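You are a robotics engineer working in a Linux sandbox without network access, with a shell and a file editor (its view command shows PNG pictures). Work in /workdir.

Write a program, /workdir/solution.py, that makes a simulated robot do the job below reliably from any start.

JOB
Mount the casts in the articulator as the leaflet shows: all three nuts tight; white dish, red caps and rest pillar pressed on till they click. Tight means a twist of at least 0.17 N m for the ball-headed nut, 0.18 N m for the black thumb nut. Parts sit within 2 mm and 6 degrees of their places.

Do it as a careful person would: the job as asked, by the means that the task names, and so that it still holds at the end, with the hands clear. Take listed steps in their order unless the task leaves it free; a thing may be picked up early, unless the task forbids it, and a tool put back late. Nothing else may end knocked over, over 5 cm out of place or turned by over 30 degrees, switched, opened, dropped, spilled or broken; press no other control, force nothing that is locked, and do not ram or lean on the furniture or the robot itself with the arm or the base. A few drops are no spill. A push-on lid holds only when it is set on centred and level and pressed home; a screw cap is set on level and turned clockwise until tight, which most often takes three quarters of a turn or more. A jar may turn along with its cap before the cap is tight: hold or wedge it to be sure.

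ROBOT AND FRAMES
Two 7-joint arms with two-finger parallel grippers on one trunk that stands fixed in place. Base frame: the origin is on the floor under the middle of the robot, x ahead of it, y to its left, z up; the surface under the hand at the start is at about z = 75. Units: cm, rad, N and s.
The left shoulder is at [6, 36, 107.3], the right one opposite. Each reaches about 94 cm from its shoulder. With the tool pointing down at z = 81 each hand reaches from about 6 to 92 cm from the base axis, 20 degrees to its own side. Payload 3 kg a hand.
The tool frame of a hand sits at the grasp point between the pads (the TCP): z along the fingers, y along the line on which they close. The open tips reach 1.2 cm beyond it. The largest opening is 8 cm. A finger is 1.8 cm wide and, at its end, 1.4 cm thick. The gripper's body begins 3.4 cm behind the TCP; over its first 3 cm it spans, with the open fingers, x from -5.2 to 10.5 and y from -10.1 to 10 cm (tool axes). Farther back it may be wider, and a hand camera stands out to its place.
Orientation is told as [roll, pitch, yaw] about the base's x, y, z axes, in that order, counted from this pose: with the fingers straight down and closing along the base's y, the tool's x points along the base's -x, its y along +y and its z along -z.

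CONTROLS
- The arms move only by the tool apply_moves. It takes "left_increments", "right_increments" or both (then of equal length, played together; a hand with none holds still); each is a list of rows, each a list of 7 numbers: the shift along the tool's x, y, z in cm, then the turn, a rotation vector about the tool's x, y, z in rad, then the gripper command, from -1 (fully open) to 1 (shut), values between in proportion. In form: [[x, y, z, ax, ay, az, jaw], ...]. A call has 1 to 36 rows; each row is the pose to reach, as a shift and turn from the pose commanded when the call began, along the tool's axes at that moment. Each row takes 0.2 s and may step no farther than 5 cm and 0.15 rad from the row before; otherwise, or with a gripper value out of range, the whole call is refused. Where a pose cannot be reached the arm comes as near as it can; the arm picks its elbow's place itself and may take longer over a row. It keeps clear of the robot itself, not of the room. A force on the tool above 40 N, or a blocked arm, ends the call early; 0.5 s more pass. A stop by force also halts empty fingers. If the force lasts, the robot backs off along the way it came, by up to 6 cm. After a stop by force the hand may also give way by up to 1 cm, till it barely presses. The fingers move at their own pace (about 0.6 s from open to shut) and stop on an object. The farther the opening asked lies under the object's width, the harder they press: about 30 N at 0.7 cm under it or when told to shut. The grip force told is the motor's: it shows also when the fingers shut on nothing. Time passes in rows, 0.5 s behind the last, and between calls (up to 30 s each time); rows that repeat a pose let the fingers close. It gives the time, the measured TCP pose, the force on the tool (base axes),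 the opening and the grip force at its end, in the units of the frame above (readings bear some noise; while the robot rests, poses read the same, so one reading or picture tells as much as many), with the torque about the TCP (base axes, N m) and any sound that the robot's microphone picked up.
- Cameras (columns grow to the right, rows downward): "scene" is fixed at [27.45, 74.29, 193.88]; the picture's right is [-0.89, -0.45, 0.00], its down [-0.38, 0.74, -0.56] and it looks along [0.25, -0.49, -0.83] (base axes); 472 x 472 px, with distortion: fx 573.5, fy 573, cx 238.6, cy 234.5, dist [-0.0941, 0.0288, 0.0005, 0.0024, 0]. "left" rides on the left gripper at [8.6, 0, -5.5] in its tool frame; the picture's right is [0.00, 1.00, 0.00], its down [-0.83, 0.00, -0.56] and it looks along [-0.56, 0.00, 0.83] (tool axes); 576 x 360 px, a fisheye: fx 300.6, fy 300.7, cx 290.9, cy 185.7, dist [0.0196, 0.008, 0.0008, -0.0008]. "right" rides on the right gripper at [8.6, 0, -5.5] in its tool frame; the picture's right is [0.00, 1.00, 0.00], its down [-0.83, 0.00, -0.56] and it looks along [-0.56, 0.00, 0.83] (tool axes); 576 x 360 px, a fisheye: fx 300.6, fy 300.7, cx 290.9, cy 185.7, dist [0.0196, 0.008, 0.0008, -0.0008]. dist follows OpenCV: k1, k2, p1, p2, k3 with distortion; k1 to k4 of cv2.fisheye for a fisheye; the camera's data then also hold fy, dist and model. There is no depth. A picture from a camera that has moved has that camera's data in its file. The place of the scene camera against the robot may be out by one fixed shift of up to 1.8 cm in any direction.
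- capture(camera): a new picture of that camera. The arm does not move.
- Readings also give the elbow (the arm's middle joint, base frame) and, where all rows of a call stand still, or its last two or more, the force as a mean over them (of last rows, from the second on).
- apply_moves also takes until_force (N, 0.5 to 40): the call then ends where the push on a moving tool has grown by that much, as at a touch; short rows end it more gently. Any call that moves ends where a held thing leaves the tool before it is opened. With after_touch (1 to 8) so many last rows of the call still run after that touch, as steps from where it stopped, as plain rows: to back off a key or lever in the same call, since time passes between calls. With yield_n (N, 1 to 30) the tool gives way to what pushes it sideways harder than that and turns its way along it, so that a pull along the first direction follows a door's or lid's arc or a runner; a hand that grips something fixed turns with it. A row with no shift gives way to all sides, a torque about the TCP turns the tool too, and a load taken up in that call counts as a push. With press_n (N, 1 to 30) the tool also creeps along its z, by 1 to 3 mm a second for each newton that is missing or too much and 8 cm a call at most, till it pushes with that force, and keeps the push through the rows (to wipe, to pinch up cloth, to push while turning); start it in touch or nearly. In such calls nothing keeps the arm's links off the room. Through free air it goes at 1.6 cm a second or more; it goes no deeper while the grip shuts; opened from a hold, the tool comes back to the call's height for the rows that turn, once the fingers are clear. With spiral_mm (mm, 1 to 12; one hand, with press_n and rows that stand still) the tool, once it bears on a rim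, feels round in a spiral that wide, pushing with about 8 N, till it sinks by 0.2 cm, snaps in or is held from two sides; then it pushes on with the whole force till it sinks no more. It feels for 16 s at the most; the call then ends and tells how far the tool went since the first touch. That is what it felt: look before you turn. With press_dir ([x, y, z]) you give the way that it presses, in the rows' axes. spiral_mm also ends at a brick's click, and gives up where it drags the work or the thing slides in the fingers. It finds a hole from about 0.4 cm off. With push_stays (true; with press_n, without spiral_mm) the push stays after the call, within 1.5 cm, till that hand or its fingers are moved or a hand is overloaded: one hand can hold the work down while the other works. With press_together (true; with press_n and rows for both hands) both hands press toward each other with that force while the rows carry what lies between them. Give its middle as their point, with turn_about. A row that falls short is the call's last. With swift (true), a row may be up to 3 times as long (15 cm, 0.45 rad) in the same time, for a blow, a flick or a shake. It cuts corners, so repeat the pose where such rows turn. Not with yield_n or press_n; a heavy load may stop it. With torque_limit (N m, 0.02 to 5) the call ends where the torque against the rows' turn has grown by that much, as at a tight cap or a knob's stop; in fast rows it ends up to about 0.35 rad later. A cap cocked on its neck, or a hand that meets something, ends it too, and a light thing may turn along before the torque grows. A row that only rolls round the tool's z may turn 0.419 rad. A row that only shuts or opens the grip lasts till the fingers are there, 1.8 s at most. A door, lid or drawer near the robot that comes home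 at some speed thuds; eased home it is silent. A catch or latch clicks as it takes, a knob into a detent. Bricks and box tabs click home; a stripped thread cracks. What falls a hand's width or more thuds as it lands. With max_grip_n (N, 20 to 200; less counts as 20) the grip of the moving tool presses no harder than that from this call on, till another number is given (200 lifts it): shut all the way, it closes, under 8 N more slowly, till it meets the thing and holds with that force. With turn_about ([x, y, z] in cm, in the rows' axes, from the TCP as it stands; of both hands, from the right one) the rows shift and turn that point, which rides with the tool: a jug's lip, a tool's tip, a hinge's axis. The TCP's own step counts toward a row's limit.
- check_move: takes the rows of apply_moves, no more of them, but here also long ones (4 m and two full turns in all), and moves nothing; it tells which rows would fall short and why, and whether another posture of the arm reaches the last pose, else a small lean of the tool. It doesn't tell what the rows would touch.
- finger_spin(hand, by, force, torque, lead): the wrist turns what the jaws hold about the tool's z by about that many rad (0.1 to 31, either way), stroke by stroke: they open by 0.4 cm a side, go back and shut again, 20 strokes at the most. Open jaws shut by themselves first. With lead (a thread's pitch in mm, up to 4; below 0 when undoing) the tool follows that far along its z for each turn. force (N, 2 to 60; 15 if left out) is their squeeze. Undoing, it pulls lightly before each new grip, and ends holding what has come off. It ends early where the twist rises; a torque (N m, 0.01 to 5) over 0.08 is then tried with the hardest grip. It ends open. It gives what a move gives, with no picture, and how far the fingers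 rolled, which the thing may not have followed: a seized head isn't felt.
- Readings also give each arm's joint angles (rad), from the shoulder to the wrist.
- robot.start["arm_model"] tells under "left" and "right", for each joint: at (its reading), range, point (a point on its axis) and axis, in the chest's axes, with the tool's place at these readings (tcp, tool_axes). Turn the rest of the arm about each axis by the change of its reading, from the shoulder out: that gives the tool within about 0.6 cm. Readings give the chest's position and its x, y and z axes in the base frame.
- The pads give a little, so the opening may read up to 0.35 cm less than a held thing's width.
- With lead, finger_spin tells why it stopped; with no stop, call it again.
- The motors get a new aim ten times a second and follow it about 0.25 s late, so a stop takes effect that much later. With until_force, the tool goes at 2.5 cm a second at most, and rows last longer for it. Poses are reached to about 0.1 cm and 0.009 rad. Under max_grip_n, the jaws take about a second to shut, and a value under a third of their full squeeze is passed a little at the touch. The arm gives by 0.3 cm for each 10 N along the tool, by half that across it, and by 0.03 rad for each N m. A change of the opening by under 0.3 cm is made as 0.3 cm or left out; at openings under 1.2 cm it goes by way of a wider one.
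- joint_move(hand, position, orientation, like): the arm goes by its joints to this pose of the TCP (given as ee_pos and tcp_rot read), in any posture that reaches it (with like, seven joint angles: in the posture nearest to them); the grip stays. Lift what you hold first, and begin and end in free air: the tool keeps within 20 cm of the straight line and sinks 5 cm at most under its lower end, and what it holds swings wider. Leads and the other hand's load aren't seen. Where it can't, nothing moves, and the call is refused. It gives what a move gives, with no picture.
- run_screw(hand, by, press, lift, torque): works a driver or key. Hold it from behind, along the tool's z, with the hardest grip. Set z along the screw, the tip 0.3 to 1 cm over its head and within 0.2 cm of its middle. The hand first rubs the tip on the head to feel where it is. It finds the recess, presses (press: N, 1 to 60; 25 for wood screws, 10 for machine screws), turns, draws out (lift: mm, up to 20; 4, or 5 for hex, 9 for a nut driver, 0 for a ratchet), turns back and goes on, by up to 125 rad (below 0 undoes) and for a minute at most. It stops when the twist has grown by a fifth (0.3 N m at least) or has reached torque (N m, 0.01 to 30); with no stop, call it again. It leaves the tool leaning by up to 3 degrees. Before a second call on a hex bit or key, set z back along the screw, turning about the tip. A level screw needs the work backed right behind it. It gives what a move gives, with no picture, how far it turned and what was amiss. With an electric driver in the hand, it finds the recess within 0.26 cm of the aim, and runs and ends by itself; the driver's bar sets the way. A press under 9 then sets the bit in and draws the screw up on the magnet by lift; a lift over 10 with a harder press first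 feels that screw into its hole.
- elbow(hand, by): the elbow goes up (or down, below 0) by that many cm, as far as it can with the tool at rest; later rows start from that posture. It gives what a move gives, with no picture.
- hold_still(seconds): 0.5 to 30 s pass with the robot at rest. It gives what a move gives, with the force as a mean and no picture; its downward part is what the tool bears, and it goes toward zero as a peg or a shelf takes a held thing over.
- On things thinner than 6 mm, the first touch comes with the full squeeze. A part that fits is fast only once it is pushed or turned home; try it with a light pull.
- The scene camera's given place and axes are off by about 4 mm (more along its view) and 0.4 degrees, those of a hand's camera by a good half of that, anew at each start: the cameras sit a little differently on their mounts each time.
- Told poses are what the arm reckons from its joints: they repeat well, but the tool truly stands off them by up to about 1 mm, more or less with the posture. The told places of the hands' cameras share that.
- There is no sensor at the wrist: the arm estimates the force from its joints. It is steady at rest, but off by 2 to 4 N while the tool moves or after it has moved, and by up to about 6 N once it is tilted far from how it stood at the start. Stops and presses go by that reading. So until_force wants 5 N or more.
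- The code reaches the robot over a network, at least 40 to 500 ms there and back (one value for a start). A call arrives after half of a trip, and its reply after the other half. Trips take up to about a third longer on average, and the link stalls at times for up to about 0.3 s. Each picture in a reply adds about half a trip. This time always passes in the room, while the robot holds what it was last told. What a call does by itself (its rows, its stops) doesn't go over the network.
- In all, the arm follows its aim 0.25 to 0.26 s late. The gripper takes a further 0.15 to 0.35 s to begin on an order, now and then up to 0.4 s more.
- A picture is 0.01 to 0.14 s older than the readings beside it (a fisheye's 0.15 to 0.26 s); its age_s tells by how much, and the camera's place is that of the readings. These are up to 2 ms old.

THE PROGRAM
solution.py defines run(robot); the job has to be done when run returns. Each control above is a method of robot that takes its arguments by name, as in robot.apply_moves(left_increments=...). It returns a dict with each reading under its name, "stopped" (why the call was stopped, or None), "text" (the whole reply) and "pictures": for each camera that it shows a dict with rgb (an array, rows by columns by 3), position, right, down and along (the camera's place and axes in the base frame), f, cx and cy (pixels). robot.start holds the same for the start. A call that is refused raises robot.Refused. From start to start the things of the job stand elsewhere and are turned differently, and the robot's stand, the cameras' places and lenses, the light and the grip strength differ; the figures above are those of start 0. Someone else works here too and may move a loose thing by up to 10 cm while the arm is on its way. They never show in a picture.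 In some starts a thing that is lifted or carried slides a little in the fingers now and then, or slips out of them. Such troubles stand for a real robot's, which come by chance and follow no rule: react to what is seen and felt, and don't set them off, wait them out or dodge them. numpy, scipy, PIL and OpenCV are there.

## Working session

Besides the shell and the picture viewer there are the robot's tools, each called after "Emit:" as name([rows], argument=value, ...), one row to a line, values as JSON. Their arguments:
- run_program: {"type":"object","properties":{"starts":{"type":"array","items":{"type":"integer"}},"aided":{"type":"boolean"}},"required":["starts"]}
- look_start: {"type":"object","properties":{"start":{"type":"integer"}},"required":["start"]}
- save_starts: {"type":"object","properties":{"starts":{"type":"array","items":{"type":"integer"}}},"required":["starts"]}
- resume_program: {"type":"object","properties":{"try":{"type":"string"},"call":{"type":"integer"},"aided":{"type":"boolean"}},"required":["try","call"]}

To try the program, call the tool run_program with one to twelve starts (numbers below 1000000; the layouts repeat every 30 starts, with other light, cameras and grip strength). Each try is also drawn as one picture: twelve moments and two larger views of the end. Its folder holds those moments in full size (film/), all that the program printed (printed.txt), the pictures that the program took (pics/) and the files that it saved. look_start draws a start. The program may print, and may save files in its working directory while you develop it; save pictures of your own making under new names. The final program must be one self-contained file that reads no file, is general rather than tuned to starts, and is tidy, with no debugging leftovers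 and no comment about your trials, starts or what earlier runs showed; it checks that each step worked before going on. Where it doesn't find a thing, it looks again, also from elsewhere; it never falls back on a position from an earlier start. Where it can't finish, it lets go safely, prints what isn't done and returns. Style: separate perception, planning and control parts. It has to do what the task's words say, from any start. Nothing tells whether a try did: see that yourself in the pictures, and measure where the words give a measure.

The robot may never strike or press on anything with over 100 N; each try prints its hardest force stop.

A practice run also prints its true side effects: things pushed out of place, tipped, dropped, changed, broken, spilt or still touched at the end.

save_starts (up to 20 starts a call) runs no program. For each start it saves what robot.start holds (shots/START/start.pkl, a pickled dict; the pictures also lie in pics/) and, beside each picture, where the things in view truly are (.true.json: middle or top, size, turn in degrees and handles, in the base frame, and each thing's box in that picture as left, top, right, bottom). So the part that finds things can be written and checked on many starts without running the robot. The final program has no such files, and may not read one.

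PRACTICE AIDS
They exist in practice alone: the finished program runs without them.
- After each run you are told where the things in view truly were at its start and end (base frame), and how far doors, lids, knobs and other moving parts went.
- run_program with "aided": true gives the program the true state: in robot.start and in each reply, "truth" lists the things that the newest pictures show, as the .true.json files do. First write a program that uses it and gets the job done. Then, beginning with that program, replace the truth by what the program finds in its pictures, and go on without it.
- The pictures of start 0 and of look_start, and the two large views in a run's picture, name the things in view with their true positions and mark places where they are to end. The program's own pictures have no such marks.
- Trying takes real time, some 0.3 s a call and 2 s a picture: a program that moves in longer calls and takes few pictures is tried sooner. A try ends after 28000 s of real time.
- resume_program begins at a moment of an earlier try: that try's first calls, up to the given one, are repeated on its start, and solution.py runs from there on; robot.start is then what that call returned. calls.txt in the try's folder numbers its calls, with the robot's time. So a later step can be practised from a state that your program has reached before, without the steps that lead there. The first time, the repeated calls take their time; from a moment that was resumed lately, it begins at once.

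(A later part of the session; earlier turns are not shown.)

```bash
cd /workdir; cat src/60_arm* src/70_lookout*
```

```text
# =============================================================================
# Control: one arm
# =============================================================================

class Setback(Exception):
    """A step did not go as planned; it may be tried again after a new look."""


class Failure(Exception):
    """The job can't be finished."""


class Arm:
    """One arm with its gripper and camera. Poses are those of the tool in the base frame."""

    def __init__(self, robot, name):
        self.robot, self.name = robot, name
        self.kinematics = Kinematics(robot.start, name)
        self.side = self.kinematics.side
        self.camera = Camera()
        self.jaw, self.parked, self.clicked = -1.0, False, False
        self.reply = robot.start
        self.aim = self.pose        # the pose last commanded, from which rows are counted
        self.mount = inverse(self.pose) @ Picture(robot.start['pictures'][name], self.pose, self.opening, self.camera).told

    def _reading(self, key):
        return self.reply[f'{self.name}_{key}']

    @property
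    def pose(self):
        return pose_at(self._reading('ee_pos'), Rotation.from_euler('xyz', self._reading('tcp_rot')).as_matrix() @ DOWN)

    @property
    def yaw(self):
        return yaw_of(self.pose[:3, :3] @ DOWN.T)

    @property
    def opening(self):
        return self._reading('gripper_width')

    @property
    def joints(self):
        return np.array(self._reading('joint angles'))

    def call(self, control, **arguments):
        self.reply = getattr(self.robot, control)(**arguments)
        self.aim, self.parked = self.pose, False
        self.clicked |= any(sound in str(self.reply.get('heard')) for sound in ('snap', 'click'))
        return self.reply

    def rows(self, poses, **options):
        """Runs through the poses, one a row. Returns why it stopped early, if it did."""
        rows = [[*map(float, local[:3, 3]), *map(float, turn_of(local)), float(self.jaw)]
                for local in (inverse(self.aim) @ pose for pose in poses)]
        stopped = self.call('apply_moves', **{f'{self.name}_increments': rows}, **options)['stopped']
        distance, angle = gap_between(self.pose, poses[-1])
        if not stopped and 'press_n' not in options and distance < 0.25 and angle < 0.03:
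            self.aim = blend(poses[-1], self.pose, 0.35)
        return stopped

    def follow(self, goals, step=4.0, spin=0.14, rest=0, **options):
        """Goes in straight lines through the goals. Returns why it stopped early, if it did."""
        shortfalls = 0
        while True:
            poses, last = [], self.aim
            for goal in goals:
                distance, angle = gap_between(last, goal)
                count = int(np.ceil(max(distance / step, angle / spin) - 1e-3))
                poses += [blend(last, goal, (k + 1) / count) for k in range(count)]
                last = goal
            poses += [last] * max(rest, 1 - len(poses))
            batch, goals = poses[:36], poses[36:]
            stopped = self.rows(batch, **options)
            if stopped:
                return stopped
            distance, angle = gap_between(self.pose, batch[-1])
            if distance > 0.5 or angle > 0.04:
                shortfalls, goals = shortfalls + 1, goals or [last]
            if not goals or shortfalls == 3:
                return 'it fell short' if goals else None

    def go(self, goals, **options):
        stopped = self.follow(goals, **options)
        if stopped:
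            raise Setback(f'the {self.name} arm stopped on its way ({stopped})')

    def travel(self, goal, obstacles, load=None):
        """Goes to the goal over whatever stands between, first swinging the elbow to where it will keep clear."""
        opening = self.opening if load else max(self.opening, 4 * (1 - self.jaw))

        def way():
            return route(self.kinematics, self.pose, self.joints[6], goal, obstacles, opening, load)
        poses = way()
        if better_posture(self.kinematics, self.joints, poses, obstacles):
            lift = next((h for h in range(8) if obstacles.admit(shifted(self.pose, UP * h), opening, 2.0, load)), 8)
            self.go([shifted(self.pose, UP * lift)], rest=1)
            self.swing_elbow(better_posture(self.kinematics, self.joints, way(), obstacles))
            poses = way()
        self.go(poses, rest=1)

    def swing_elbow(self, postures):
        """Goes through the postures, as far as the robot allows, with the tool where it is."""
        here = {'position': self._reading('ee_pos'), 'orientation': self._reading('tcp_rot')}
        with suppress(self.robot.Refused):
            for posture in postures:
                self.call('joint_move', hand=self.name, like=posture.tolist(), **here)

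    def rise(self, lift):
        self.follow([raised(self.pose, lift)], step=2.0, rest=1)

    def park(self, obstacles=None):
        """Goes to the arm's own side, out of the other's way."""
        if not self.parked:
            rest = tool_pose([47, 48 if self.side > 0 else -36, 104], 0, 0.25)
            self.aim_jaws(8.0)
            self.travel(rest, obstacles) if obstacles else self.go([rest], rest=1)
            self.parked = True

    def settle(self, goal):
        """Goes to the goal through free air, and takes out what an earlier push has left of an error."""
        self.go(sweep_to(self.kinematics, self.pose, self.joints[6], goal)[1:], rest=1)
        for _ in range(2):
            if gap_between(self.pose, goal)[0] > 0.08:
                self.aim = self.pose
                self.go([goal], rest=1)

    def hover(self, goal):
        """Comes down on the goal from a little higher, taking out what the arm lags on the way."""
        for lift in (0.25, 0.0):
            self.aim = self.pose
            self.go([shifted(goal, UP * lift)], step=1.5, rest=1)
        self.aim = self.pose

    def lower(self, goal, step=0.2, force=8):
        """Goes gently toward the goal. Returns whether it touched something on the way."""
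        stopped = self.follow([goal], step=step, until_force=force)
        return stopped is not None

    def press(self, force, poses=None, **options):
        """Pushes straight down with this force, standing still or going through the poses."""
        down = -self.aim[2, :3]
        return self.rows(poses or [self.aim] * 7, press_n=force, press_dir=down.tolist(), **options)

    def spin(self, angle, torque, pitch):
        """Turns what lies between the fingers clockwise, stroke by stroke. Returns why it stopped early, if it did."""
        stopped = self.call('finger_spin', hand=self.name, by=angle, force=20, torque=torque, lead=10 * pitch)['stopped']
        self.aim_jaws(self.opening)
        return stopped

    def aim_jaws(self, opening):
        """Sets the opening that the fingers take up with the next rows."""
        self.jaw = float(np.clip(1 - opening / 4, -1, 1))

    def set_jaws(self, opening, **options):
        self.aim_jaws(opening)
        return self.rows([self.aim] * 3, **options)

    def picture(self):
        reply = self.robot.capture(camera=self.name)
        return Picture(reply['pictures'][self.name], self.pose, self.opening, self.camera)


# =============================================================================
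# Control: looking
# =============================================================================

class Lookout:
    """Takes the pictures that keep the scene true."""

    SWEEPS = ((0.0, ((39, 34), (55, 34), (70, 34), (70, 11), (55, 11), (39, 11))),
              (0.7, ((44, 36), (60, 36), (74, 30), (62, 16), (58, -2), (42, 8))),
              (-0.7, ((36, 38), (52, 38), (68, 38), (68, 20), (52, 20), (36, 20))))

    def __init__(self, arms):
        self.arms, self.scene = arms, None

    def park(self, but=None):
        for arm in self.arms:
            if arm is not but and not arm.parked:
                arm.park(self.scene and obstacles_of(self.scene))

    def look_from(self, arm, pose):
        self.park(but=arm)
        arm.aim_jaws(8.0)
        arm.travel(pose, obstacles_of(self.scene))
        return arm.picture()

    def sweep(self, number):
        """Pictures of the whole desk from high above; each number gives other views."""
        yaw, places = self.SWEEPS[number]
        pictures = []
        for arm in self.arms:
            self.park(but=arm if self.scene else None)
            for x, y in places:
                pose = tool_pose([x, arm.side * y, 106], arm.side * yaw, 0.25)
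                arm.aim_jaws(8.0)
                arm.travel(pose, obstacles_of(self.scene)) if self.scene else arm.follow([pose], rest=1)
                pictures.append(arm.picture())
        return pictures

    def survey(self):
        """Finds the desk, the lower frame and as many of the parts as show."""
        pictures = []
        for number in range(len(self.SWEEPS)):
            pictures += self.sweep(number)
            for arm in self.arms:
                own = [picture for picture in pictures if picture.camera is arm.camera]
                learn_table_tone(own)
                calibrate_on_fingers(own[-1])
            self.scene = find_scene(pictures) or self.scene
            if self.scene and min(part.rating for part in self.scene.others()) > TRUSTED:
                break
        if not self.scene or self.scene.frame.rating < TRUSTED:
            raise Failure('the lower frame was not found')

    def finder(self, pictures, part, near=True):
        known = [other for other in self.scene.others(part) if other.rating > TRUSTED]
        return Finder(pictures, self.scene.desk, known, part.middle if near else None)

    def search(self, part):
        """Looks over the whole desk for a part that is not where it was. A doubtful find is left to the close look."""
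        pictures = []
        for number in range(len(self.SWEEPS)):
            pictures += self.sweep(number)
            found = self.finder(pictures, part, near=False).find(part.kind, thorough=True)
            if part.update(found):
                return
        if found is None or found.rating < 0.3 * TRUSTED:
            raise Failure(f'the {part.kind.name} was not found')
        part.pose = found.pose

    def relocate(self):
        """Looks from high above for an articulator that is not where it was."""
        frame = self.scene.frame
        for number in range(len(self.SWEEPS)):
            pictures = self.sweep(number)
            if self.track([pictures[k] for k in best_views(pictures, LOWER.shape, frame.pose, 4)]):
                frame.rating = 1.0
                return
        raise Failure('the articulator was not found')

    def inspect(self, arm, part, last):
        """Measures a loose part from close by, ending with the tool turned much like `last`. Returns the pictures."""
        farther = 0.0
        for attempt in range(4):
            expected = part.middle
            pictures = [self.look_from(arm, pose) for pose in viewpoints(arm, self.scene, part, last, farther)]
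            finder = self.finder(pictures, part)
            seen = pictures and (part.update(finder.find(part.kind, part.pose))
                                 or part.update(finder.find(part.kind, part.pose, thorough=True)))
            if seen and not farther and np.linalg.norm(part.middle - expected) < 3:
                return pictures
            if not seen and farther:
                break
            farther = 0.0 if seen else 13.0
        part.rating = 0.0
        raise Setback(f'the {part.kind.name} is not where it was')

    def recheck(self, arm, part, pictures):
        """A last look before the fingers come down."""
        pictures = pictures + [arm.picture()]
        now = self.finder(pictures[-1:], part).judge(part.kind, part.pose, 0.03)
        if now.rating < 0.6 * TRUSTED or np.linalg.norm(now.middle - part.middle) > 0.5:
            raise Setback(f'the {part.kind.name} has moved')
        finder = self.finder(pictures, part)
        part.update(finder.levelled(finder.judge(part.kind, part.pose, 0.05)))

    def track(self, pictures, seat=None):
        """Takes the articulator's pose, and that of one mounted part in it, from the pictures. Returns whether they show it."""
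        scene = self.scene
        fit = fit_articulator(scene, pictures, scene.frame.pose)
        if fit.score < FITTING:
            fit = find_articulator(scene, pictures)
        if fit.score < FITTING:
            return False
        scene.frame.pose = fit.pose
        if seat:
            fit = fit_seat(scene, seat, pictures)
            if fit.score > FITTING:
                seat.pose = squared(inverse(scene.frame.pose) @ fit.pose, seat.pose[2, 3])
        return True

    def calibrate(self, arm):
        """Learns how the arm's camera sits, from three views of the bare lower frame."""
        frame = self.scene.frame
        pictures = [self.look_from(arm, tool_pose(frame.middle + 12 * UP, arm.side * yaw * DEG)) for yaw in (-85, -15, 55)]
        if not self.track(pictures):
            frame.rating = 0.0
            raise Setback('the lower frame is not where it was')
        sights = [(picture, LOWER.shape, False) for picture in pictures] + [(pictures[1], finger_marks(8.0), True)]
        calibrate(arm.camera, sights, FINE, frame.pose)
        self.track(pictures)

    def measure_mounted(self, arm, step, part, place):
        """The fit of a part that should sit at this place of the articulator, in the lower frame's axes.

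        A doubtful first look, from where the hand stands, is followed by two from the sides.
        """
        scene, pictures = self.scene, [arm.picture()]
        for again in (False, True):
            part.pose = scene.frame.pose @ place
            if again:
                pictures = [self.look_from(arm, pose) for pose in viewpoints(arm, scene, part, arm.pose)[::-1]] or pictures
            self.track([picture.masked(*part.blocker) for picture in pictures])
            fit = fit_mounted(scene, step, place, pictures)
            if sits_right(step.kind, fit, place):
                break
        return fit
```

```bash
cd /workdir; cat src/80_handler* src/90_job*
```

```text
# =============================================================================
# Control: handling the parts
# =============================================================================

@dataclass
class Load:
    """A part in the fingers."""
    part: Part
    move: Move
    hold: np.ndarray        # its pose in the tool's axes
    origin: np.ndarray      # the tool's pose when it was taken

    @property
    def pose(self):
        return self.move.arm.pose @ self.hold

    @property
    def body(self):
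        return self.part.kind.shape, self.hold

    @property
    def lost(self):
        return self.move.arm.opening < self.move.width - 0.6


@dataclass
class Fitting:
    """A part that has been put into the articulator, and is yet to be made fast and checked."""
    step: Step
    part: Part
    arm: Arm
    place: np.ndarray       # in the lower frame's axes
    yaw: float              # of the tool when the part met its seat
    fast: bool = False      # whether it has clicked, or has been turned tight
    squared: bool = False   # whether the plate that the thumb nut holds has been set square


class Handler:
    """Picks parts up, sets them down and puts them into the articulator."""

    SEATED = 0.27           # how far over its place a part may stop and count as seated

    def __init__(self, lookout):
        self.lookout, self.scene, self.load = lookout, lookout.scene, None

    def pick(self, part, move, pictures):
        arm, kind = move.arm, part.kind
        clearance = apply(part.pose, kind.shape.corners)[:, 2].max() + 2.6 - (part.pose @ move.grasp)[2, 3]
        arm.aim_jaws(move.opening)
        arm.travel(raised(part.pose @ move.grasp, clearance), obstacles_of(self.scene))
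        self.lookout.recheck(arm, part, pictures)
        tool = part.pose @ move.grasp
        arm.hover(raised(tool, clearance - 0.7))
        if arm.lower(tool, step=0.5, force=10) and gap_between(arm.pose, tool)[0] > 0.35:
            arm.go([raised(tool, clearance)])
            raise Setback(f'the fingers met something over the {kind.name}')
        arm.set_jaws(0.0, max_grip_n=kind.squeeze)
        if abs(arm.opening - move.width) > 0.45:
            arm.set_jaws(move.opening)
            arm.go([raised(tool, clearance)])
            raise Setback(f'the fingers did not close right on the {kind.name}')
        hold = inverse(arm.pose) @ part.pose
        hold[1, 3] -= apply(hold, move.grasp[:3, 3])[1]
        self.load = Load(part, move, hold, arm.pose)
        arm.go([shifted(arm.pose, UP * (3.6 if part.in_holder else 1.5))], step=1.0)

    def check_grip(self):
        if self.load.lost:
            raise Setback(f'the {self.load.part.kind.name} has slipped out of the fingers')

    def carry(self, tool):
        self.check_grip()
        self.load.move.arm.travel(tool, obstacles_of(self.scene, self.load.part), self.load.body)
        self.check_grip()

    def let_go(self):
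        """Opens the fingers, and takes them up clear of the part."""
        load, arm = self.load, self.load.move.arm
        load.part.pose = load.pose
        arm.set_jaws(min(8.0, load.move.width + RELEASE_SPARE))
        self.load = None
        arm.rise(apply(load.part.pose, load.part.kind.shape.corners)[:, 2].max() + 4.5 - arm.pose[2, 3])

    def set_down(self, tool, settled):
        """Lowers the load, at this pose of the tool, till it stands."""
        part, arm = self.load.part, self.load.move.arm
        self.carry(shifted(tool, UP * (3.8 if part.in_holder else 1.5)))
        arm.lower(shifted(tool, -0.8 * UP), step=0.3, force=7)
        self.let_go()
        part.pose = settled

    def put_back(self):
        self.set_down(self.load.origin, self.load.origin @ self.load.hold)

    def give_up_load(self):
        """Sets the load on whatever is under it, if it is still held. It is next looked for on the desk there."""
        load, arm, kind = self.load, self.load.move.arm, self.load.part.kind
        if not load.lost:
            arm.lower(shifted(arm.pose, (TABLE_Z - arm.pose[2, 3]) * UP), step=0.5)
        place = apply(load.pose, kind.shape.middle)
        load.part.pose = pose_at([*place[:2], self.scene.desk.level(place)]) @ kind.rests[-1 if kind.slender else 0]
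        self.load = None
        arm.set_jaws(min(8.0, load.move.width + RELEASE_SPARE))
        arm.rise(3.0)

    def tool_for(self, step, turned, lift=0.0):
        """The tool's pose that holds the load this far over its place."""
        return shifted(self.scene.frame.pose @ self.scene.place_of(step) @ turned @ inverse(self.load.hold), UP * lift)

    def height_over(self, step):
        return apply(inverse(self.scene.frame.pose), self.load.pose[:3, 3])[2] - step.place[2]

    def sight(self, step, turned):
        """Brings the load over its place, and measures both the load and the place on the way down."""
        load, arm, frame, seen = self.load, self.load.move.arm, self.scene.frame, []
        high = max(step.entry + 4, TABLE_Z + 11 - self.tool_for(step, turned)[2, 3])
        lifts, gripped = [high, step.entry + 0.9], load.hold
        for _ in range(5):
            lift = lifts.pop(0)
            if seen:
                arm.go([self.tool_for(step, turned, lift)], step=2.0, rest=1)
                self.check_grip()
            else:
                self.carry(self.tool_for(step, turned, lift))
            picture, before = arm.picture(), frame.pose
            fit = fit_held(step.kind, gripped, picture)
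            if fit.score < 0.6 * FITTING or shows_underside(step.kind, fit.pose, [picture]):
                raise Setback(f'the {step.kind.name} has turned in the fingers')
            load.hold = inverse(picture.tool) @ fit.pose
            if gap_between(load.hold, gripped)[0] > 0.25:
                gripped = load.hold
            seen.append(picture.masked(step.kind.shape, fit.pose))
            if not self.lookout.track(seen, self.scene.seat_of(step)):
                lifts, seen = [high + 10, high, step.entry + 0.9], []
            elif gap_between(before, frame.pose)[0] > 1.0:
                lifts, seen = [high, step.entry + 0.9], []
            elif not lifts:
                return
        frame.rating = 0.0
        raise Setback('the articulator is not where it was')

    def insert(self, step):
        """Brings the load into its seat, or onto its thread, where the fingers still hold it."""
        load, arm = self.load, self.load.move.arm
        turned = squared(inverse(self.scene.frame.pose) @ load.move.target, 0.0)
        turned[:3, 3] = 0
        for shift in (0.0, 0.0, 0.15, -0.15):
            self.sight(step, turned)
            if step.twist and tilt_of(load.hold @ pose_at([0, 0, 0], DOWN)) > 5 * DEG:
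                raise Setback(f'the {step.kind.name} sits askew in the fingers')
            goal = shifted(self.tool_for(step, turned), shift * unit(arm.pose[:3, 0] * [1, 1, 0]))
            arm.hover(shifted(goal, UP * (step.entry + 0.3)))
            arm.clicked = False
            arm.lower(shifted(goal, -0.4 * UP), step=0.2 if step.entry < 3 else 0.35)
            self.check_grip()
            if self.height_over(step) < step.entry + 0.35 if step.twist else self.feel_home(step):
                return Fitting(step, load.part, arm, self.scene.place_of(step) @ turned, arm.yaw)
            arm.go([shifted(arm.pose, UP * (step.entry + 1.5 - self.height_over(step)))], step=1.0)
        raise Setback(f'the {step.kind.name} did not go into its place')

    def feel_home(self, step):
        """Works a load that has stopped short down into its seat. Returns whether it is there."""
        arm, limit = self.load.move.arm, self.SEATED + 0.1 * step.clicks
        for _ in range(3):
            height = self.height_over(step)
            if height > limit and not arm.clicked:
                arm.press(10, [arm.aim] * 3, spiral_mm=3)
            if self.height_over(step) > height - 0.15:
                break
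        return arm.clicked or self.height_over(step) <= limit


class Fastener:
    """Presses, screws and rights parts that sit in the articulator."""

    THREAD_PITCH = 0.125
    NUT_LEVEL = 1.75        # of the TCP over a nut's place: the fingertips stay clear of what the nut clamps

    def __init__(self, scene):
        self.scene = scene

    def over(self, fitting, height, turned=0.0):
        """The tool on the part's axis, this far over its place."""
        return tool_pose(apply(self.scene.frame.pose @ fitting.place, height * UP), fitting.yaw + turned)

    def across(self, arm, place, bearing):
        """The tool at a place of the articulator, with its pads closing along a bearing of the lower frame."""
        frame = self.scene.frame.pose
        tools = np.array([tool_pose(apply(frame, place), yaw_of(frame) + bearing + side * np.pi / 2) for side in (1, -1)])
        return tools[np.argmin(arm.kinematics.strain(tools) + 0.1 * np.abs(arm.kinematics.estimate(tools)[1] - arm.joints[6]))]

    def come_to(self, arm, tool, opening):
        arm.aim_jaws(opening)
        arm.travel(shifted(tool, 3.5 * UP), obstacles_of(self.scene))
        arm.settle(tool)

    def twist(self, arm, tool, width, angle):
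        """Grips a part with the tool at this pose, turns it anticlockwise by the angle and lets go."""
        self.come_to(arm, tool, width + 1.2)
        arm.set_jaws(0.0, max_grip_n=200)
        arm.follow([turned_about(arm.aim, about_z(angle), tool[:3, 3])], spin=0.05, rest=1)
        arm.set_jaws(width + RELEASE_SPARE)
        arm.rise(3.5)

    def press_home(self, fitting):
        """Pushes harder and harder till the part clicks."""
        for force in (20, 27, 30):
            if not fitting.arm.clicked:
                fitting.arm.press(force)
        fitting.fast = fitting.arm.clicked

    def poke_home(self, fitting):
        """The same with the shut fingertips on top of the part."""
        arm, top = fitting.arm, fitting.step.kind.shape.corners[:, 2].max() + FINGERTIP
        self.come_to(arm, self.over(fitting, top + fitting.step.entry + 0.5), 0.0)
        if arm.lower(self.over(fitting, top - 0.5)):
            self.press_home(fitting)
        arm.rise(4.5)

    def start_thread(self, fitting):
        """Turns the nut that the fingers hold under a light push, so that the thread takes it."""
        arm, axis = fitting.arm, self.over(fitting, 0.0)[:3, 3]
        arm.press(7, [arm.aim] * 3)
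        angles = [*np.linspace(0, FIRST_TURN, 26)[1:], FIRST_TURN]
        arm.press(7, [turned_about(arm.aim, about_z(-angle), axis) for angle in angles], torque_limit=0.3)

    def restart_thread(self, fitting):
        """Turns a nut that the thread has not taken back, and starts it anew."""
        arm, height, width = fitting.arm, fitting.step.entry + 1.1, fitting.step.kind.grips[0].width
        self.come_to(arm, self.over(fitting, height, -FIRST_TURN), width + 1.2)
        arm.set_jaws(0.0, max_grip_n=200)
        arm.follow([self.over(fitting, height, angle) for angle in np.linspace(-FIRST_TURN, 0, 3)])
        self.start_thread(fitting)
        arm.set_jaws(width + RELEASE_SPARE)
        arm.rise(4.5)

    def screw_down(self, fitting):
        """Spins a nut that is started on its thread till its twist is well over what is asked.

        Weak pads slip before that; the last round then makes sure of a smaller margin.
        """
        arm, step, tool = fitting.arm, fitting.step, self.over(fitting, self.NUT_LEVEL)
        self.come_to(arm, tool, step.kind.grips[0].width + 1.2)
        for margin in (1.45, 1.45, 1.45, 1.45, 1.1):
            arm.settle(tool)
            stopped = arm.spin(4 * np.pi, margin * step.twist, self.THREAD_PITCH)
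            if stopped:
                break
        fitting.fast = 'torque' in (stopped or '')
        arm.set_jaws(step.kind.grips[0].width + 1.2)
        arm.rise(5.0)

    def square_plate(self, fitting):
        """Undoes the thumb nut a little, and turns back the orange plate, which the thread drags to the end of its play."""
        arm, plate = fitting.arm, self.scene.mounted_part(ORANGE_PLATE)
        fitting.fast = False
        self.twist(arm, self.over(fitting, self.NUT_LEVEL - 0.15, -1.5), THUMB_NUT.grips[0].width, 50 * DEG)
        self.twist(arm, self.across(arm, apply(plate.pose, 1.35 * UP), 0.0), ORANGE_PLATE.grips[0].width, 8 * DEG)
        fitting.squared = True

    def plumb(self, arm, step):
        """Sets the pin upright in its guide: the pads square its head one way, then the other."""
        grip = step.kind.grips[0]
        for bearing in (np.pi / 2, 0.0):
            self.twist(arm, self.across(arm, apply(self.scene.place_of(step), grip.point) + 0.45 * UP, bearing), grip.width, 0.0)


# =============================================================================
# The job
# =============================================================================

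class Job:
    """Goes through the leaflet, and tries again where a step goes wrong."""

    ATTEMPTS = 8

    def __init__(self, robot):
        self.refused = robot.Refused
        self.arms = [Arm(robot, 'left'), Arm(robot, 'right')]
        self.lookout = Lookout(self.arms)
        self.scene = self.handler = self.fastener = self.fitting = None
        self.shunned = []       # grasps that have failed in the present step

    def persist(self, action, *arguments):
        """Carries the action out, starting it afresh after each setback."""
        self.shunned = []
        for _ in range(self.ATTEMPTS):
            try:
                return action(*arguments)
            except (Setback, self.refused) as setback:
                reason = str(setback)
                print(f'Trying again: {reason}.')
                self.free_hands()
        raise Failure(reason)

    def free_hands(self):
        """Puts back what is still held."""
        handler = self.handler
        if handler and handler.load:
            try:
                handler.put_back()
            except (Setback, self.refused):
                handler.give_up_load()

    def take(self, part, plan, clearing=True):
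        """Looks at the part and picks it up for the move that `plan` asks of a planner. Returns that move."""
        def move_of(arms):
            return plan(Planner(arms, self.scene, part, self.shunned))

        if part.rating < TRUSTED:
            self.lookout.search(part)
        move = move_of(self.arms)
        for _ in range(2):
            arm = move.arm if move else self.arms[int(part.middle[1] < 0)]
            pictures = self.lookout.inspect(arm, part, part.pose @ move.grasp if move else arm.pose)
            move = move_of([arm]) or move_of(self.arms)
            if move and move.arm is arm:
                self.shunned.append((arm.name, (part.pose @ move.grasp)[:3, :3]))
                self.handler.pick(part, move, pictures)
                self.shunned.pop()
                return move
        blocker = part_that_blocks(self.arms, self.scene, part, plan) if clearing else None
        if blocker:
            self.move_aside(blocker, clearing=False)
        raise Setback(f'the hands had no room to move the {part.kind.name}')

    def move_aside(self, part, clearing=True):
        move = self.take(part, Planner.stopover, clearing)
        self.handler.set_down(move.target @ move.grasp, move.settled)

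    def start(self):
        self.lookout.survey()
        self.scene = self.lookout.scene
        self.handler, self.fastener = Handler(self.lookout), Fastener(self.scene)

    def set_up(self):
        """Step 1: the lower frame stands where both arms reach it, with room around it."""
        scene = self.scene
        if scene.frame.rating < TRUSTED:
            self.lookout.search(scene.frame)
        site = scene.site = choose_site(self.arms, scene)
        for _ in scene.loose:
            part = part_in_the_way(self.arms, scene)
            if part is None:
                break
            self.move_aside(part)
        if site is not scene.frame.pose:
            move = self.take(scene.frame, lambda planner: planner.direct(site))
            self.handler.set_down(move.target @ move.grasp, site)
        for arm in sorted(self.arms, key=lambda arm: arm.parked):
            self.lookout.calibrate(arm)
        if gap_between(scene.frame.pose, site)[0] > 2.5:
            raise Setback('the lower frame does not stand where it should')

    def fetch(self, step):
        """Takes up a part for the step, by way of the desk where it has to be turned upright or handed over."""
        scene = self.scene
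        parts = [part for part in scene.loose if part.kind is step.kind]
        part = min(parts, key=lambda part: (part.rating < TRUSTED, np.linalg.norm(part.middle - scene.frame.middle)))
        for stops in range(6):
            scene.site = scene.frame.pose
            place = shifted(scene.site @ scene.place_of(step), -PRESS_GIVE * step.clicks * UP)
            move = self.take(part, lambda planner: planner.toward(place, step.twist > 0, stops))
            if move.settled is None:
                return
            self.handler.set_down(move.target @ move.grasp, move.settled)
        raise Setback(f'the {step.kind.name} could not be turned upright')

    def put_in(self, step):
        self.fetch(step)
        self.fitting = self.handler.insert(step)
        try:
            if step.twist:
                self.fastener.start_thread(self.fitting)
            elif step.clicks:
                self.fastener.press_home(self.fitting)
        finally:
            self.handler.let_go()

    def mount(self, step):
        """Puts the step's part in, makes it fast and checks it."""
        scene, fastener = self.scene, self.fastener
        if scene.frame.rating < TRUSTED:
            self.lookout.relocate()
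        if not self.fitting:
            self.put_in(step)
        fitting = self.fitting
        if step.twist:
            fastener.screw_down(fitting)
        elif step.clicks and not fitting.fast:
            fastener.poke_home(fitting)
        fit = self.lookout.measure_mounted(fitting.arm, step, fitting.part, fitting.place)
        if not self.is_done(fitting, fit):
            self.prepare_retry(fitting, fit)
            raise Setback(f'the {step.kind.name} is not home')
        if step.kind is THUMB_NUT and not fitting.squared:
            fastener.square_plate(fitting)
            return self.mount(step)
        measured = blend(fitting.place, fit.pose, 0.5 * sits_right(step.kind, fit, fitting.place))
        scene.mount(fitting.part, squared(measured, step.place[2]))
        self.fitting = None

    @staticmethod
    def is_done(fitting, fit):
        step, right = fitting.step, sits_right(fitting.step.kind, fit, fitting.place)
        if step.twist:
            return fitting.fast and (right or fit.score < FITTING)
        return fitting.fast if step.clicks else right

    def prepare_retry(self, fitting, fit):
        """A nut that sits on its thread stays there to be turned on; any other part is to be taken up again."""
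        step = fitting.step
        aside, height = offset_from(step.kind, fit, fitting.place)
        if not (step.twist and fit.score > FITTING and aside < 0.5):
            fitting.part.pose, self.fitting = self.scene.frame.pose @ fit.pose, None
        elif height > step.entry - 0.15:
            self.fastener.restart_thread(fitting)

    def plumb_pin(self):
        step = next(step for step in LEAFLET if step.kind is PIN)
        arm = min(self.arms, key=lambda arm: arm.parked)
        above = self.fastener.across(arm, np.add(step.place, 16 * UP), np.pi / 2)
        self.lookout.track([self.lookout.look_from(arm, above)], self.scene.seat_of(step))
        self.fastener.plumb(arm, step)

    def work(self):
        self.persist(self.start)
        self.persist(self.set_up)
        for step in LEAFLET:
            self.persist(self.mount, step)
        self.persist(self.plumb_pin)

    def withdraw(self):
        self.free_hands()
        for arm in self.arms:
            try:
                arm.park(self.scene and obstacles_of(self.scene))
            except (Setback, self.refused) as setback:
                print(f'The {arm.name} arm is not parked: {setback}.')


def run(robot):
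    job = Job(robot)
    try:
        job.work()
        print('The casts are mounted.')
    except Failure as failure:
        left = [step.kind.name for step in LEAFLET[len(job.scene.mounted) if job.scene else 0:]]
        print(f'Stopped: {failure}. Not done: {", ".join(left) or "setting the pin plumb"}.')
    finally:
        job.withdraw()
```

```bash
cd /workdir; cat src/35_desk*; cat dev/hooks.py dev/build.sh; cat dev/lg.sh dev/sm.py
```

```text
# =============================================================================
# Perception: the desk
# =============================================================================

TABLE_Z, MAT_Z = 75.0, 75.8
LEAFLET_WIDTH = 42.4


class PlanView:
    """Pictures laid onto one level and averaged. Rows run along x, columns along y."""

    CELL = 0.3

    def __init__(self, pictures, z, low=(15.0, -82.0), high=(106.0, 76.0)):
        self.x, self.y = np.arange(low[0], high[0], self.CELL), np.arange(low[1], high[1], self.CELL)
        grid = np.stack(np.meshgrid(self.x, self.y, [z], indexing='ij'), -1)[:, :, 0]
        self.pictures = pictures
        self.pixels = [picture.project(grid).astype(np.float32) for picture in pictures]
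        self.weights = [(30 / np.linalg.norm(grid - picture.eye, axis=-1)).astype(np.float32) ** 4 for picture in pictures]

    def share(self, colours, masks=None):
        """How much of each cell has one of the colours, and whether it is seen at all."""
        total = weight = 0
        for k, picture in enumerate(self.pictures):
            counts = self.weights[k] * picture.sample(picture.clear if masks is None else masks[k], self.pixels[k])
            total, weight = total + counts * picture.sample(picture.share(colours), self.pixels[k]), weight + counts
        return total / (weight + 1e-6), weight > 1e-3

    def place(self, row, column):
        return np.stack([self.x[0] + self.CELL * np.asarray(row), self.y[0] + self.CELL * np.asarray(column)], -1)

    def stencil(self, outlines, margin=0.0):
        """The union of convex outlines, widened by the margin, as a kernel whose middle is the origin."""
        fine = self.CELL / 3
        half = 3 * int(np.abs(np.vstack(outlines)).max() / self.CELL + 6) + 1
        mask = np.zeros((2 * half + 1,) * 2, np.uint8)
        for outline in outlines:
            cv2.fillConvexPoly(mask, cv2.convexHull(np.round(outline[:, ::-1] / fine + half).astype(np.int32)), 1)
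        mask = cv2.distanceTransform(1 - mask, cv2.DIST_L2, 3) * fine <= margin
        return cv2.resize(mask.astype(np.float32), (len(mask) // 3,) * 2, interpolation=cv2.INTER_AREA)

    @staticmethod
    def mean_under(image, seen, kernel, least=0.6):
        """The mean of the seen cells under the kernel, for each place of its middle."""
        total, count = (cv2.filter2D(np.float32(layer), -1, kernel, borderType=cv2.BORDER_CONSTANT)
                        for layer in (image * seen, seen))
        return total / np.maximum(count, least * kernel.sum())


def learn_table_tone(pictures):
    """Sets one camera's white balance by the bare table that surrounds the green mats."""
    tones = []
    for picture in pictures:
        tone = tone_of(picture.smooth)
        green = (tone[..., 0] < -0.2) & (tone[..., 1] < -0.12) & (picture.clear > 0)
        away = ndimage.distance_transform_edt(~ndimage.binary_opening(green, iterations=6))
        if green.sum() > 3000:
            tones.append(tone[(away > 6) & (away < 20) & (picture.clear > 0) & ~green])
    if tones:
        pictures[0].camera.table_tone = np.median(np.vstack(tones), 0)


def last_step_down(profile, span=6):
    """The index at which a profile that begins high falls for good."""
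    padded = np.concatenate([profile, np.zeros(4 * span)])
    ahead = np.convolve(padded, np.ones(4 * span) / (4 * span), 'valid')
    falls = np.flatnonzero((profile < 0.5) & (ahead[:len(profile)] < 0.3))
    return falls[0] if len(falls) else len(profile) - 1


@dataclass
class Desk:
    """The table's edges, its mats and the leaflet."""
    front: float
    right: float
    left: float
    mats: list              # the corners of each
    leaflet: np.ndarray     # pose of the middle of its lower edge; x points behind it
    rough: np.ndarray       # places where the top is not plain

    @cached_property
    def leaflet_body(self):
        half = LEAFLET_WIDTH / 2 + 1.5
        return apply(self.leaflet, [[x, y, z] for x, z in ((-0.7, 0), (14.5, 27), (21, 27), (21, 0)) for y in (-half, half)])

    @cached_property
    def furniture(self):
        def slab(low, high):
            return np.array(list(itertools.product(*zip(low, high))))
        mats = [np.vstack([at_height(corners + 0.3 * unit(corners - corners.mean(0)), z) for z in (TABLE_Z - 1, MAT_Z)])
                for corners in self.mats]
        return Solids(mats + [self.leaflet_body, slab((self.front, self.right, 0), (200, self.left + 60, TABLE_Z)),
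                              slab((-100, self.right - 50, 0), (200, self.right + 0.5, 250))])

    def inside_mats(self, places):
        """How far each place lies inside a mat; below 0 on the bare table."""
        depth = np.full(np.shape(places)[:-1], -np.inf)
        for corners in self.mats:
            planes = ConvexHull(corners).equations
            depth = np.maximum(depth, -(np.asarray(places)[..., :2] @ planes[:, :2].T + planes[:, 2]).max(-1))
        return depth

    def level(self, places):
        return np.where(self.inside_mats(places) > 0, MAT_Z, TABLE_Z)

    def room(self, places):
        """How far each place lies from the table's edges and from the leaflet."""
        x, y = np.moveaxis(np.asarray(places)[..., :2], -1, 0)
        back, across, _ = np.moveaxis(apply(inverse(self.leaflet), np.stack([x, y, 0 * x], -1)), -1, 0)
        leaflet = np.maximum(-back, np.abs(across) - LEAFLET_WIDTH / 2 - 0.5 * np.maximum(back, 0))
        return np.minimum.reduce([x - self.front, y - self.right, self.left - y, leaflet])


def find_mats(view):
    green = view.share(('mat',))[0] > 0.5
    green = ndimage.binary_opening(ndimage.binary_fill_holes(ndimage.binary_closing(green, iterations=2)), np.ones((9, 9)))
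    labels, count = ndimage.label(green)
    cells = [np.argwhere(labels == k + 1) for k in range(count)]
    boxes = [cv2.boxPoints(cv2.minAreaRect(np.float32(c))) for c in cells if len(c) * view.CELL ** 2 > 80]
    return [view.place(*box.T) + 0.2 * unit(box - box.mean(0)) for box in boxes]


def find_front_edge(view, mats):
    top = view.share(('table', 'mat', 'yellow'))[0]
    corners = np.vstack(mats)
    first = np.searchsorted(view.x, corners[:, 0].min() + 4)
    profile = top[first::-1, (view.y > corners[:, 1].min()) & (view.y < corners[:, 1].max())].mean(1)
    return view.x[first - last_step_down(profile)] + view.CELL / 2


def find_desk(pictures):
    """The desk as the pictures show it, or None."""
    view, mats = PlanView(pictures, TABLE_Z), find_mats(PlanView(pictures, MAT_Z))
    if not mats:
        return None
    front = find_front_edge(view, mats)
    top, seen = view.share(('table', 'mat', 'yellow'))
    rows = (view.x > front + 2) & (view.x < front + 30)
    profile = top[rows].sum(0) / np.maximum(seen[rows].sum(0), 10)
    middle = np.searchsorted(view.y, np.vstack(mats)[:, 1].mean())
    right, left = view.y[middle - last_step_down(profile[middle::-1])], view.y[middle + last_step_down(profile[middle:])]

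    best, half = (-np.inf,), LEAFLET_WIDTH / 2
    for yaw in np.arange(-16, 17, 1.0) * DEG:
        def stencil(*boxes):
            return view.stencil([box @ about_z(yaw)[:2, :2].T for box in boxes])
        border = stencil(rectangle(0.6, half, -0.8), rectangle(1, 1, 0.5, half + 2), rectangle(1, 1, 0.5, -half - 2))
        score = view.mean_under(1 - top, seen, stencil(rectangle(0.8, half, 0.8))) + view.mean_under(top, seen, border)
        score[(view.x < front + 20) | (view.x > front + 65)] = 0
        row, column = np.unravel_index(score.argmax(), score.shape)
        best = max(best, (score.max(), yaw, row, column))
    rough = view.place(*np.nonzero(PlanView(pictures, MAT_Z + 0.4).share(('edge',))[0] > 0.3))
    return Desk(front, right, left, mats, pose_at([*view.place(*best[2:]), TABLE_Z], about_z(best[1])), rough)

# ---- development hooks: logging and checkpoints
import os, functools
KINDS = {k.name: k for k in [LOWER] + [s.kind for s in LEAFLET]}
TRUE = {'ball-headed nut':NUT,'black thumb nut':THUMB_NUT,'blue mounted cast':BLUE_CAST,'blue mounting plate':BLUE_PLATE,'cross brace':BRACE,'incisal pin':PIN,'lower articulator frame':LOWER,'orange mounting plate':ORANGE_PLATE,'red joint cap':CAP,'red wax bite':WAX,'square post':POST,'upper articulator frame':UPPER,'white incisal dish':DISH,'yellow mounted cast':YELLOW_CAST}
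JOB = PRESS = None
def ps(p): return f'[{p[0,3]:.2f} {p[1,3]:.2f} {p[2,3]:.2f} y{yaw_of(p)/DEG:.1f} t{tilt_of(p)/DEG:.1f}]'
def dp(a, b): return f'{np.round(a[:3,3]-b[:3,3],2).tolist()} {np.round(turn_of(a[:3,:3]@b[:3,:3].T)/DEG,1).tolist()}'
def after(owner, name):
    def deco(note):
        old = owner[name] if isinstance(owner, dict) else getattr(owner, name)
        @functools.wraps(old)
        def new(*a, **k):
            t = time.time(); r = old(*a, **k); note(r, time.time() - t, *a, **k); return r
        owner.__setitem__(name, new) if isinstance(owner, dict) else setattr(owner, name, new)
    return deco
def truth_near(kind, point, r=3):
    for _, _, reply in JOB.arms[0].robot.calls[::-1]:
        if reply.get('truth'):
            return [(t['centre'], t['yaw'], t['tilt']) for t in reply['truth'] if TRUE.get(t['name'], PILLAR) is kind and np.linalg.norm(np.subtract(t['centre'], point)) < r]
    return ''
def held():
    h = JOB.handler
    return ps(inverse(h.scene.frame.pose) @ h.load.pose) if h and h.load else ''
G = globals()
@after(G, 'find_scene')
def _(r, t, pictures): log('scene', f'{t:.0f}s', r and (round(r.desk.front), round(r.desk.right)), r and ' | '.join(f'{p.kind.name[:8]} {p.rating:.2f} {p.middle[0]:.0f},{p.middle[1]:.0f}' + (f' t{tilt_of(p.pose)/DEG:.0f}' if tilt_of(p.pose) > .1 else '') for p in r.others()))
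@after(G, 'choose_site')
def _(r, t, arms, scene): log('site', f'{t:.0f}s', ps(scene.frame.pose), '->', ps(r))
@after(G, 'part_in_the_way')
def _(r, t, arms, scene): log('in the way', f'{t:.0f}s', r and r.kind.name)
@after(Finder, 'find')
def _(r, t, self, kind, expected=None, thorough=False):
    if JOB and JOB.scene: log('  find', kind.name, f'{t:.1f}s', r and f'{r.rating:.2f} {ps(r.pose)} mid {r.middle.round(2).tolist()}', r and expected is not None and np.linalg.norm(r.middle - apply(expected, kind.shape.middle)), r and truth_near(kind, r.middle))
def _plan(r, t, self, *a, **k):
    if r is None: return log('  plan none', f'{t:.1f}s')
    a, b = self.part.pose @ r.grasp, r.target @ r.grasp
    log('  plan', f'{t:.1f}s', r.arm.name, 'direct' if r.settled is None else f'stop {ps(r.target)}->{ps(r.settled)}', 'open', float(r.opening), 'at', r.grasp[:3, 3], 'lean', np.arccos(-a[2, 2]) / DEG, np.arccos(-b[2, 2]) / DEG, 'yaw', yaw_of(a[:3, :3] @ DOWN.T) / DEG, yaw_of(b[:3, :3] @ DOWN.T) / DEG)
after(Planner, 'direct')(_plan); after(Planner, 'stopover')(_plan)
@after(Lookout, 'recheck')
def _(r, t, self, arm, part, pictures): log('  recheck', part.rating, part.middle, ps(part.pose))
@after(Handler, 'pick')
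def _(r, t, self, part, move, pictures): log('  picked', move.arm.opening, move.arm._reading('finger_force'), 'hold-plan', dp(self.load.hold, inverse(move.grasp)))
@after(G, 'fit_held')
def _(r, t, kind, hold, picture):
    new = inverse(picture.tool) @ r.pose; m = pose_at(kind.shape.middle); log('  held', f'{r.score:.2f} g{r.growth*100:.1f}', dp(new @ m, hold @ m), truth_near(kind, (r.pose @ m)[:3, 3]), (r.pose @ m)[:3, 3])
@after(G, 'fit_articulator')
def _(r, t, scene, pictures, guess):
    if guess is scene.frame.pose: log('  frame', f'{r.score:.2f} seen {r.seen:.2f}', dp(r.pose, guess), ps(r.pose))
@after(G, 'fit_seat')
def _(r, t, scene, seat, pictures): log('  seat', f'{r.score:.2f} n{r.count}', ps(inverse(scene.frame.pose) @ r.pose))
@after(G, 'fit_mounted')
def _(r, t, scene, step, place, pictures):
    kind = step.kind; tr = truth_near(kind, apply(scene.frame.pose @ r.pose, kind.shape.middle)); log('  mounted', f'{r.score:.2f} n{r.count} g{r.growth*100:.1f}', ps(r.pose), 'meant', ps(place), [(apply(inverse(scene.frame.pose), c).round(2).tolist(), y, ti) for c, y, ti in tr])
@after(Arm, 'hover')
def _(r, t, self, goal): log('  hover', dp(self.pose, goal), self._reading('force'))
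@after(Arm, 'lower')
def _(r, t, self, goal, **k): log('  lower', r, dp(self.pose, goal), held(), self._reading('force'))
@after(Arm, 'press')
def _(r, t, self, force, poses=None, **k): log('  press', force, list(k), r, held(), f'{self.pose[2,3]:.2f}', self._reading('force'), self._reading('moment'), [l for l in self.reply['text'].split('\n') if not l.startswith(('left', 'right', 'chest', 't:', 'truth', 'stopped'))])
@after(Arm, 'call')
def _(r, t, self, control, **k):
    if control != 'apply_moves': log('  ' + control, r['stopped'], r.get('fingers rolled'), ps(inverse(JOB.scene.frame.pose) @ self.pose @ pose_at([0, 0, 0], DOWN)) if JOB.scene else '', self.opening, self._reading('force'))
    elif r['stopped'] and not {'until_force', 'press_n'} & set(k): log('  STOP', r['stopped'], ps(self.pose))
    if r.get('heard'): log('  HEARD', r['heard'])
    global PRESS
    p = r.get('hardest press of base, trunk or arm so far')
    if p and p != PRESS: PRESS = p; log('  ARMPRESS', p, self.name, ps(self.pose), self._reading('elbow'))
@after(Lookout, 'calibrate')
def _(r, t, self, arm): log('calibrated', arm.name, arm.camera.mount_error[:3, 3], turn_of(arm.camera.mount_error) / DEG)
_free = Job.free_hands
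def free_hands(self):
    e = __import__('sys').exc_info()[1]; log('!! SETBACK' if e else 'end', repr(e)); _free(self)
Job.free_hands = free_hands
def freeze(job):
    pp = lambda L: [(p.kind.name, p.pose, p.rating) for p in L]; s = job.scene; d = s.desk
    return dict(start={**job.arms[0].robot.start}, cams=[(a.camera.mount_error, a.camera.table_tone, a.jaw, a.parked) for a in job.arms], desk=(d.front, d.right, d.left, d.mats, d.leaflet, d.rough), frame=s.frame.pose, loose=pp(s.loose), mounted=pp(s.mounted), holders=s.holders, count=Recorder.count)
def thaw(S):
    pp = lambda L: [Part(KINDS[n], p, r) for n, p, r in L]
    return Scene(Desk(*S['desk']), Part(LOWER, S['frame'], .5), pp(S['loose']), pp(S['mounted']), S['holders'], S['frame'])
OPT = dict(l.split(None, 1) for l in open('/workdir/dev/options.txt').read().splitlines() if l.strip())
def work(self):
    global JOB; JOB = self
    if 'resume' in OPT:
        S = RESUMED; Recorder.count = S['count']; self.scene = self.lookout.scene = thaw(S); self.handler = Handler(self.lookout); self.fastener = Fastener(self.scene)
        for a, c in zip(self.arms, S['cams']): a.call('hold_still', seconds=.5); a.camera.mount_error, a.camera.table_tone, a.jaw, a.parked = c
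    else:
        self.persist(self.start); self.persist(self.set_up)
    exec(OPT.get('exec', ''), globals())
    while len(self.scene.mounted) < int(OPT.get('stop', 17)):
        n = len(self.scene.mounted); pickle.dump(freeze(self), open(f'state{n}.pkl', 'wb')); log(f'== {n}', LEAFLET[n].kind.name, 't', self.arms[0].robot.now)
        if str(n) in OPT.get('skip', '').split(): self.scene.mounted.append(Part(LEAFLET[n].kind, pose_at(LEAFLET[n].place))); continue
        self.persist(self.mount, LEAFLET[n])
    pickle.dump(freeze(self), open(f'state{len(self.scene.mounted)}.pkl', 'wb')); log('== 17 plumb t', self.arms[0].robot.now)
    if len(self.scene.mounted) == 17: self.persist(self.plumb_pin)
    log('== finished', 't', self.arms[0].robot.now)
Job.work = work
_run = run
def run(robot):
    global RESUMED
    RESUMED = pickle.load(open(OPT['resume'], 'rb')) if 'resume' in OPT else None
    _run(Recorder(robot, RESUMED and RESUMED['start']))
#!/bin/bash
# build.sh [dev files...]: concatenates src/*.py and the given dev files into solution.py
cd /workdir; cat src/*.py "$@" > solution.py; python3 -m py_compile solution.py && wc -l solution.py
#!/bin/bash
# lg.sh run from to [grep -E pattern to drop]
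awk -v a=$2 -v b=$3 '{n=substr($1,2)+0; if(n>=a&&n<=b) print}' runs/$1/log.txt | grep -Ev "${4:-^$}" | sed -E "s/^\[([0-9]+) [0-9]+s\] +/\1 /; s/; the commanded pose is now the measured one//; s/'hardest press[^']*',? ?//; s/'stops so far[^']*',? ?//; s/, /,/g; s/\.0([],) ])/\1/g; s/stopped in row/row/; s/ \((left|right) hand\)//" | cut -c1-${W:-170}
"""compact summary of runs: sm.py run..."""
import sys, re, glob
for run in [r for a in sys.argv[1:] for r in sorted(glob.glob(f'/workdir/runs/{a}*'))]:
    try: L = open(run + '/log.txt').read().splitlines()
    except OSError: print(run, 'no log'); continue
    out = []
    for l in L:
        m = re.match(r'\[(\d+) (\d+)s\] +(.*)', l)
        if not m: continue
        k, t, s = m.groups()
        if s.startswith('=='): out.append(f"|{s.split()[1]}@{k}")
        elif s.startswith('!!'): out.append(f"\n  !!{k} {s[11:].replace('Setback(', '').replace('the ', '')[:110]}\n")
        elif s.startswith('end') and 'None' not in s: out.append(f'\n  {s[:200]}')
        elif s.startswith('STOP'): out.append(f'STOP{k}({s[5:60]})')
        elif s.startswith('ARMPRESS'): out.append(f'\n  {k} {s}\n')
        elif s.startswith('finger_spin'):
            m = re.match(r'finger_spin (.*?) ([\d.]+|None) \[', s); out.append(('T' if 'torque' in m[1] else 's' if m[1] == 'None' else f'<{m[1][:30]}>') + m[2][:4])
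        elif s.startswith('joint_move'): out.append('J')
        elif s.startswith('HEARD'): out.append(s[6:])
        elif s.startswith('plan') and ' stop ' in s: out.append('stop') if out[-1] != 'stop' else 0
        elif s.startswith('plan none'): pass
        elif s.startswith('press') and 'spiral' in s: out.append('spiral')
        elif s.startswith('press') and not s.startswith(('press 7', 'press 20')): out.append('p' + s.split()[1])
        elif s.startswith('in the way') and 'None' not in s: out.append('way:' + s.split(None, 4)[4])
        elif s.startswith('scene'):
            low = [p.strip() for p in s.split(')', 1)[-1].split('|') if re.search(r' 0\.[012]\d ', p)]; out.append(f'scene{low}')
        elif s.startswith('find') and (re.search(r's 0\.[012]\d ', s) or 'None' in s[:40]): out.append(f"lowfind{k}:{re.search(r's (0.[0-9]+|None)', s)[1]}")
    print(run.split('/')[-1], L[-1].split(']')[0], ' '.join(out).replace('J J', 'JJ').replace('J J', 'JJ'))
```

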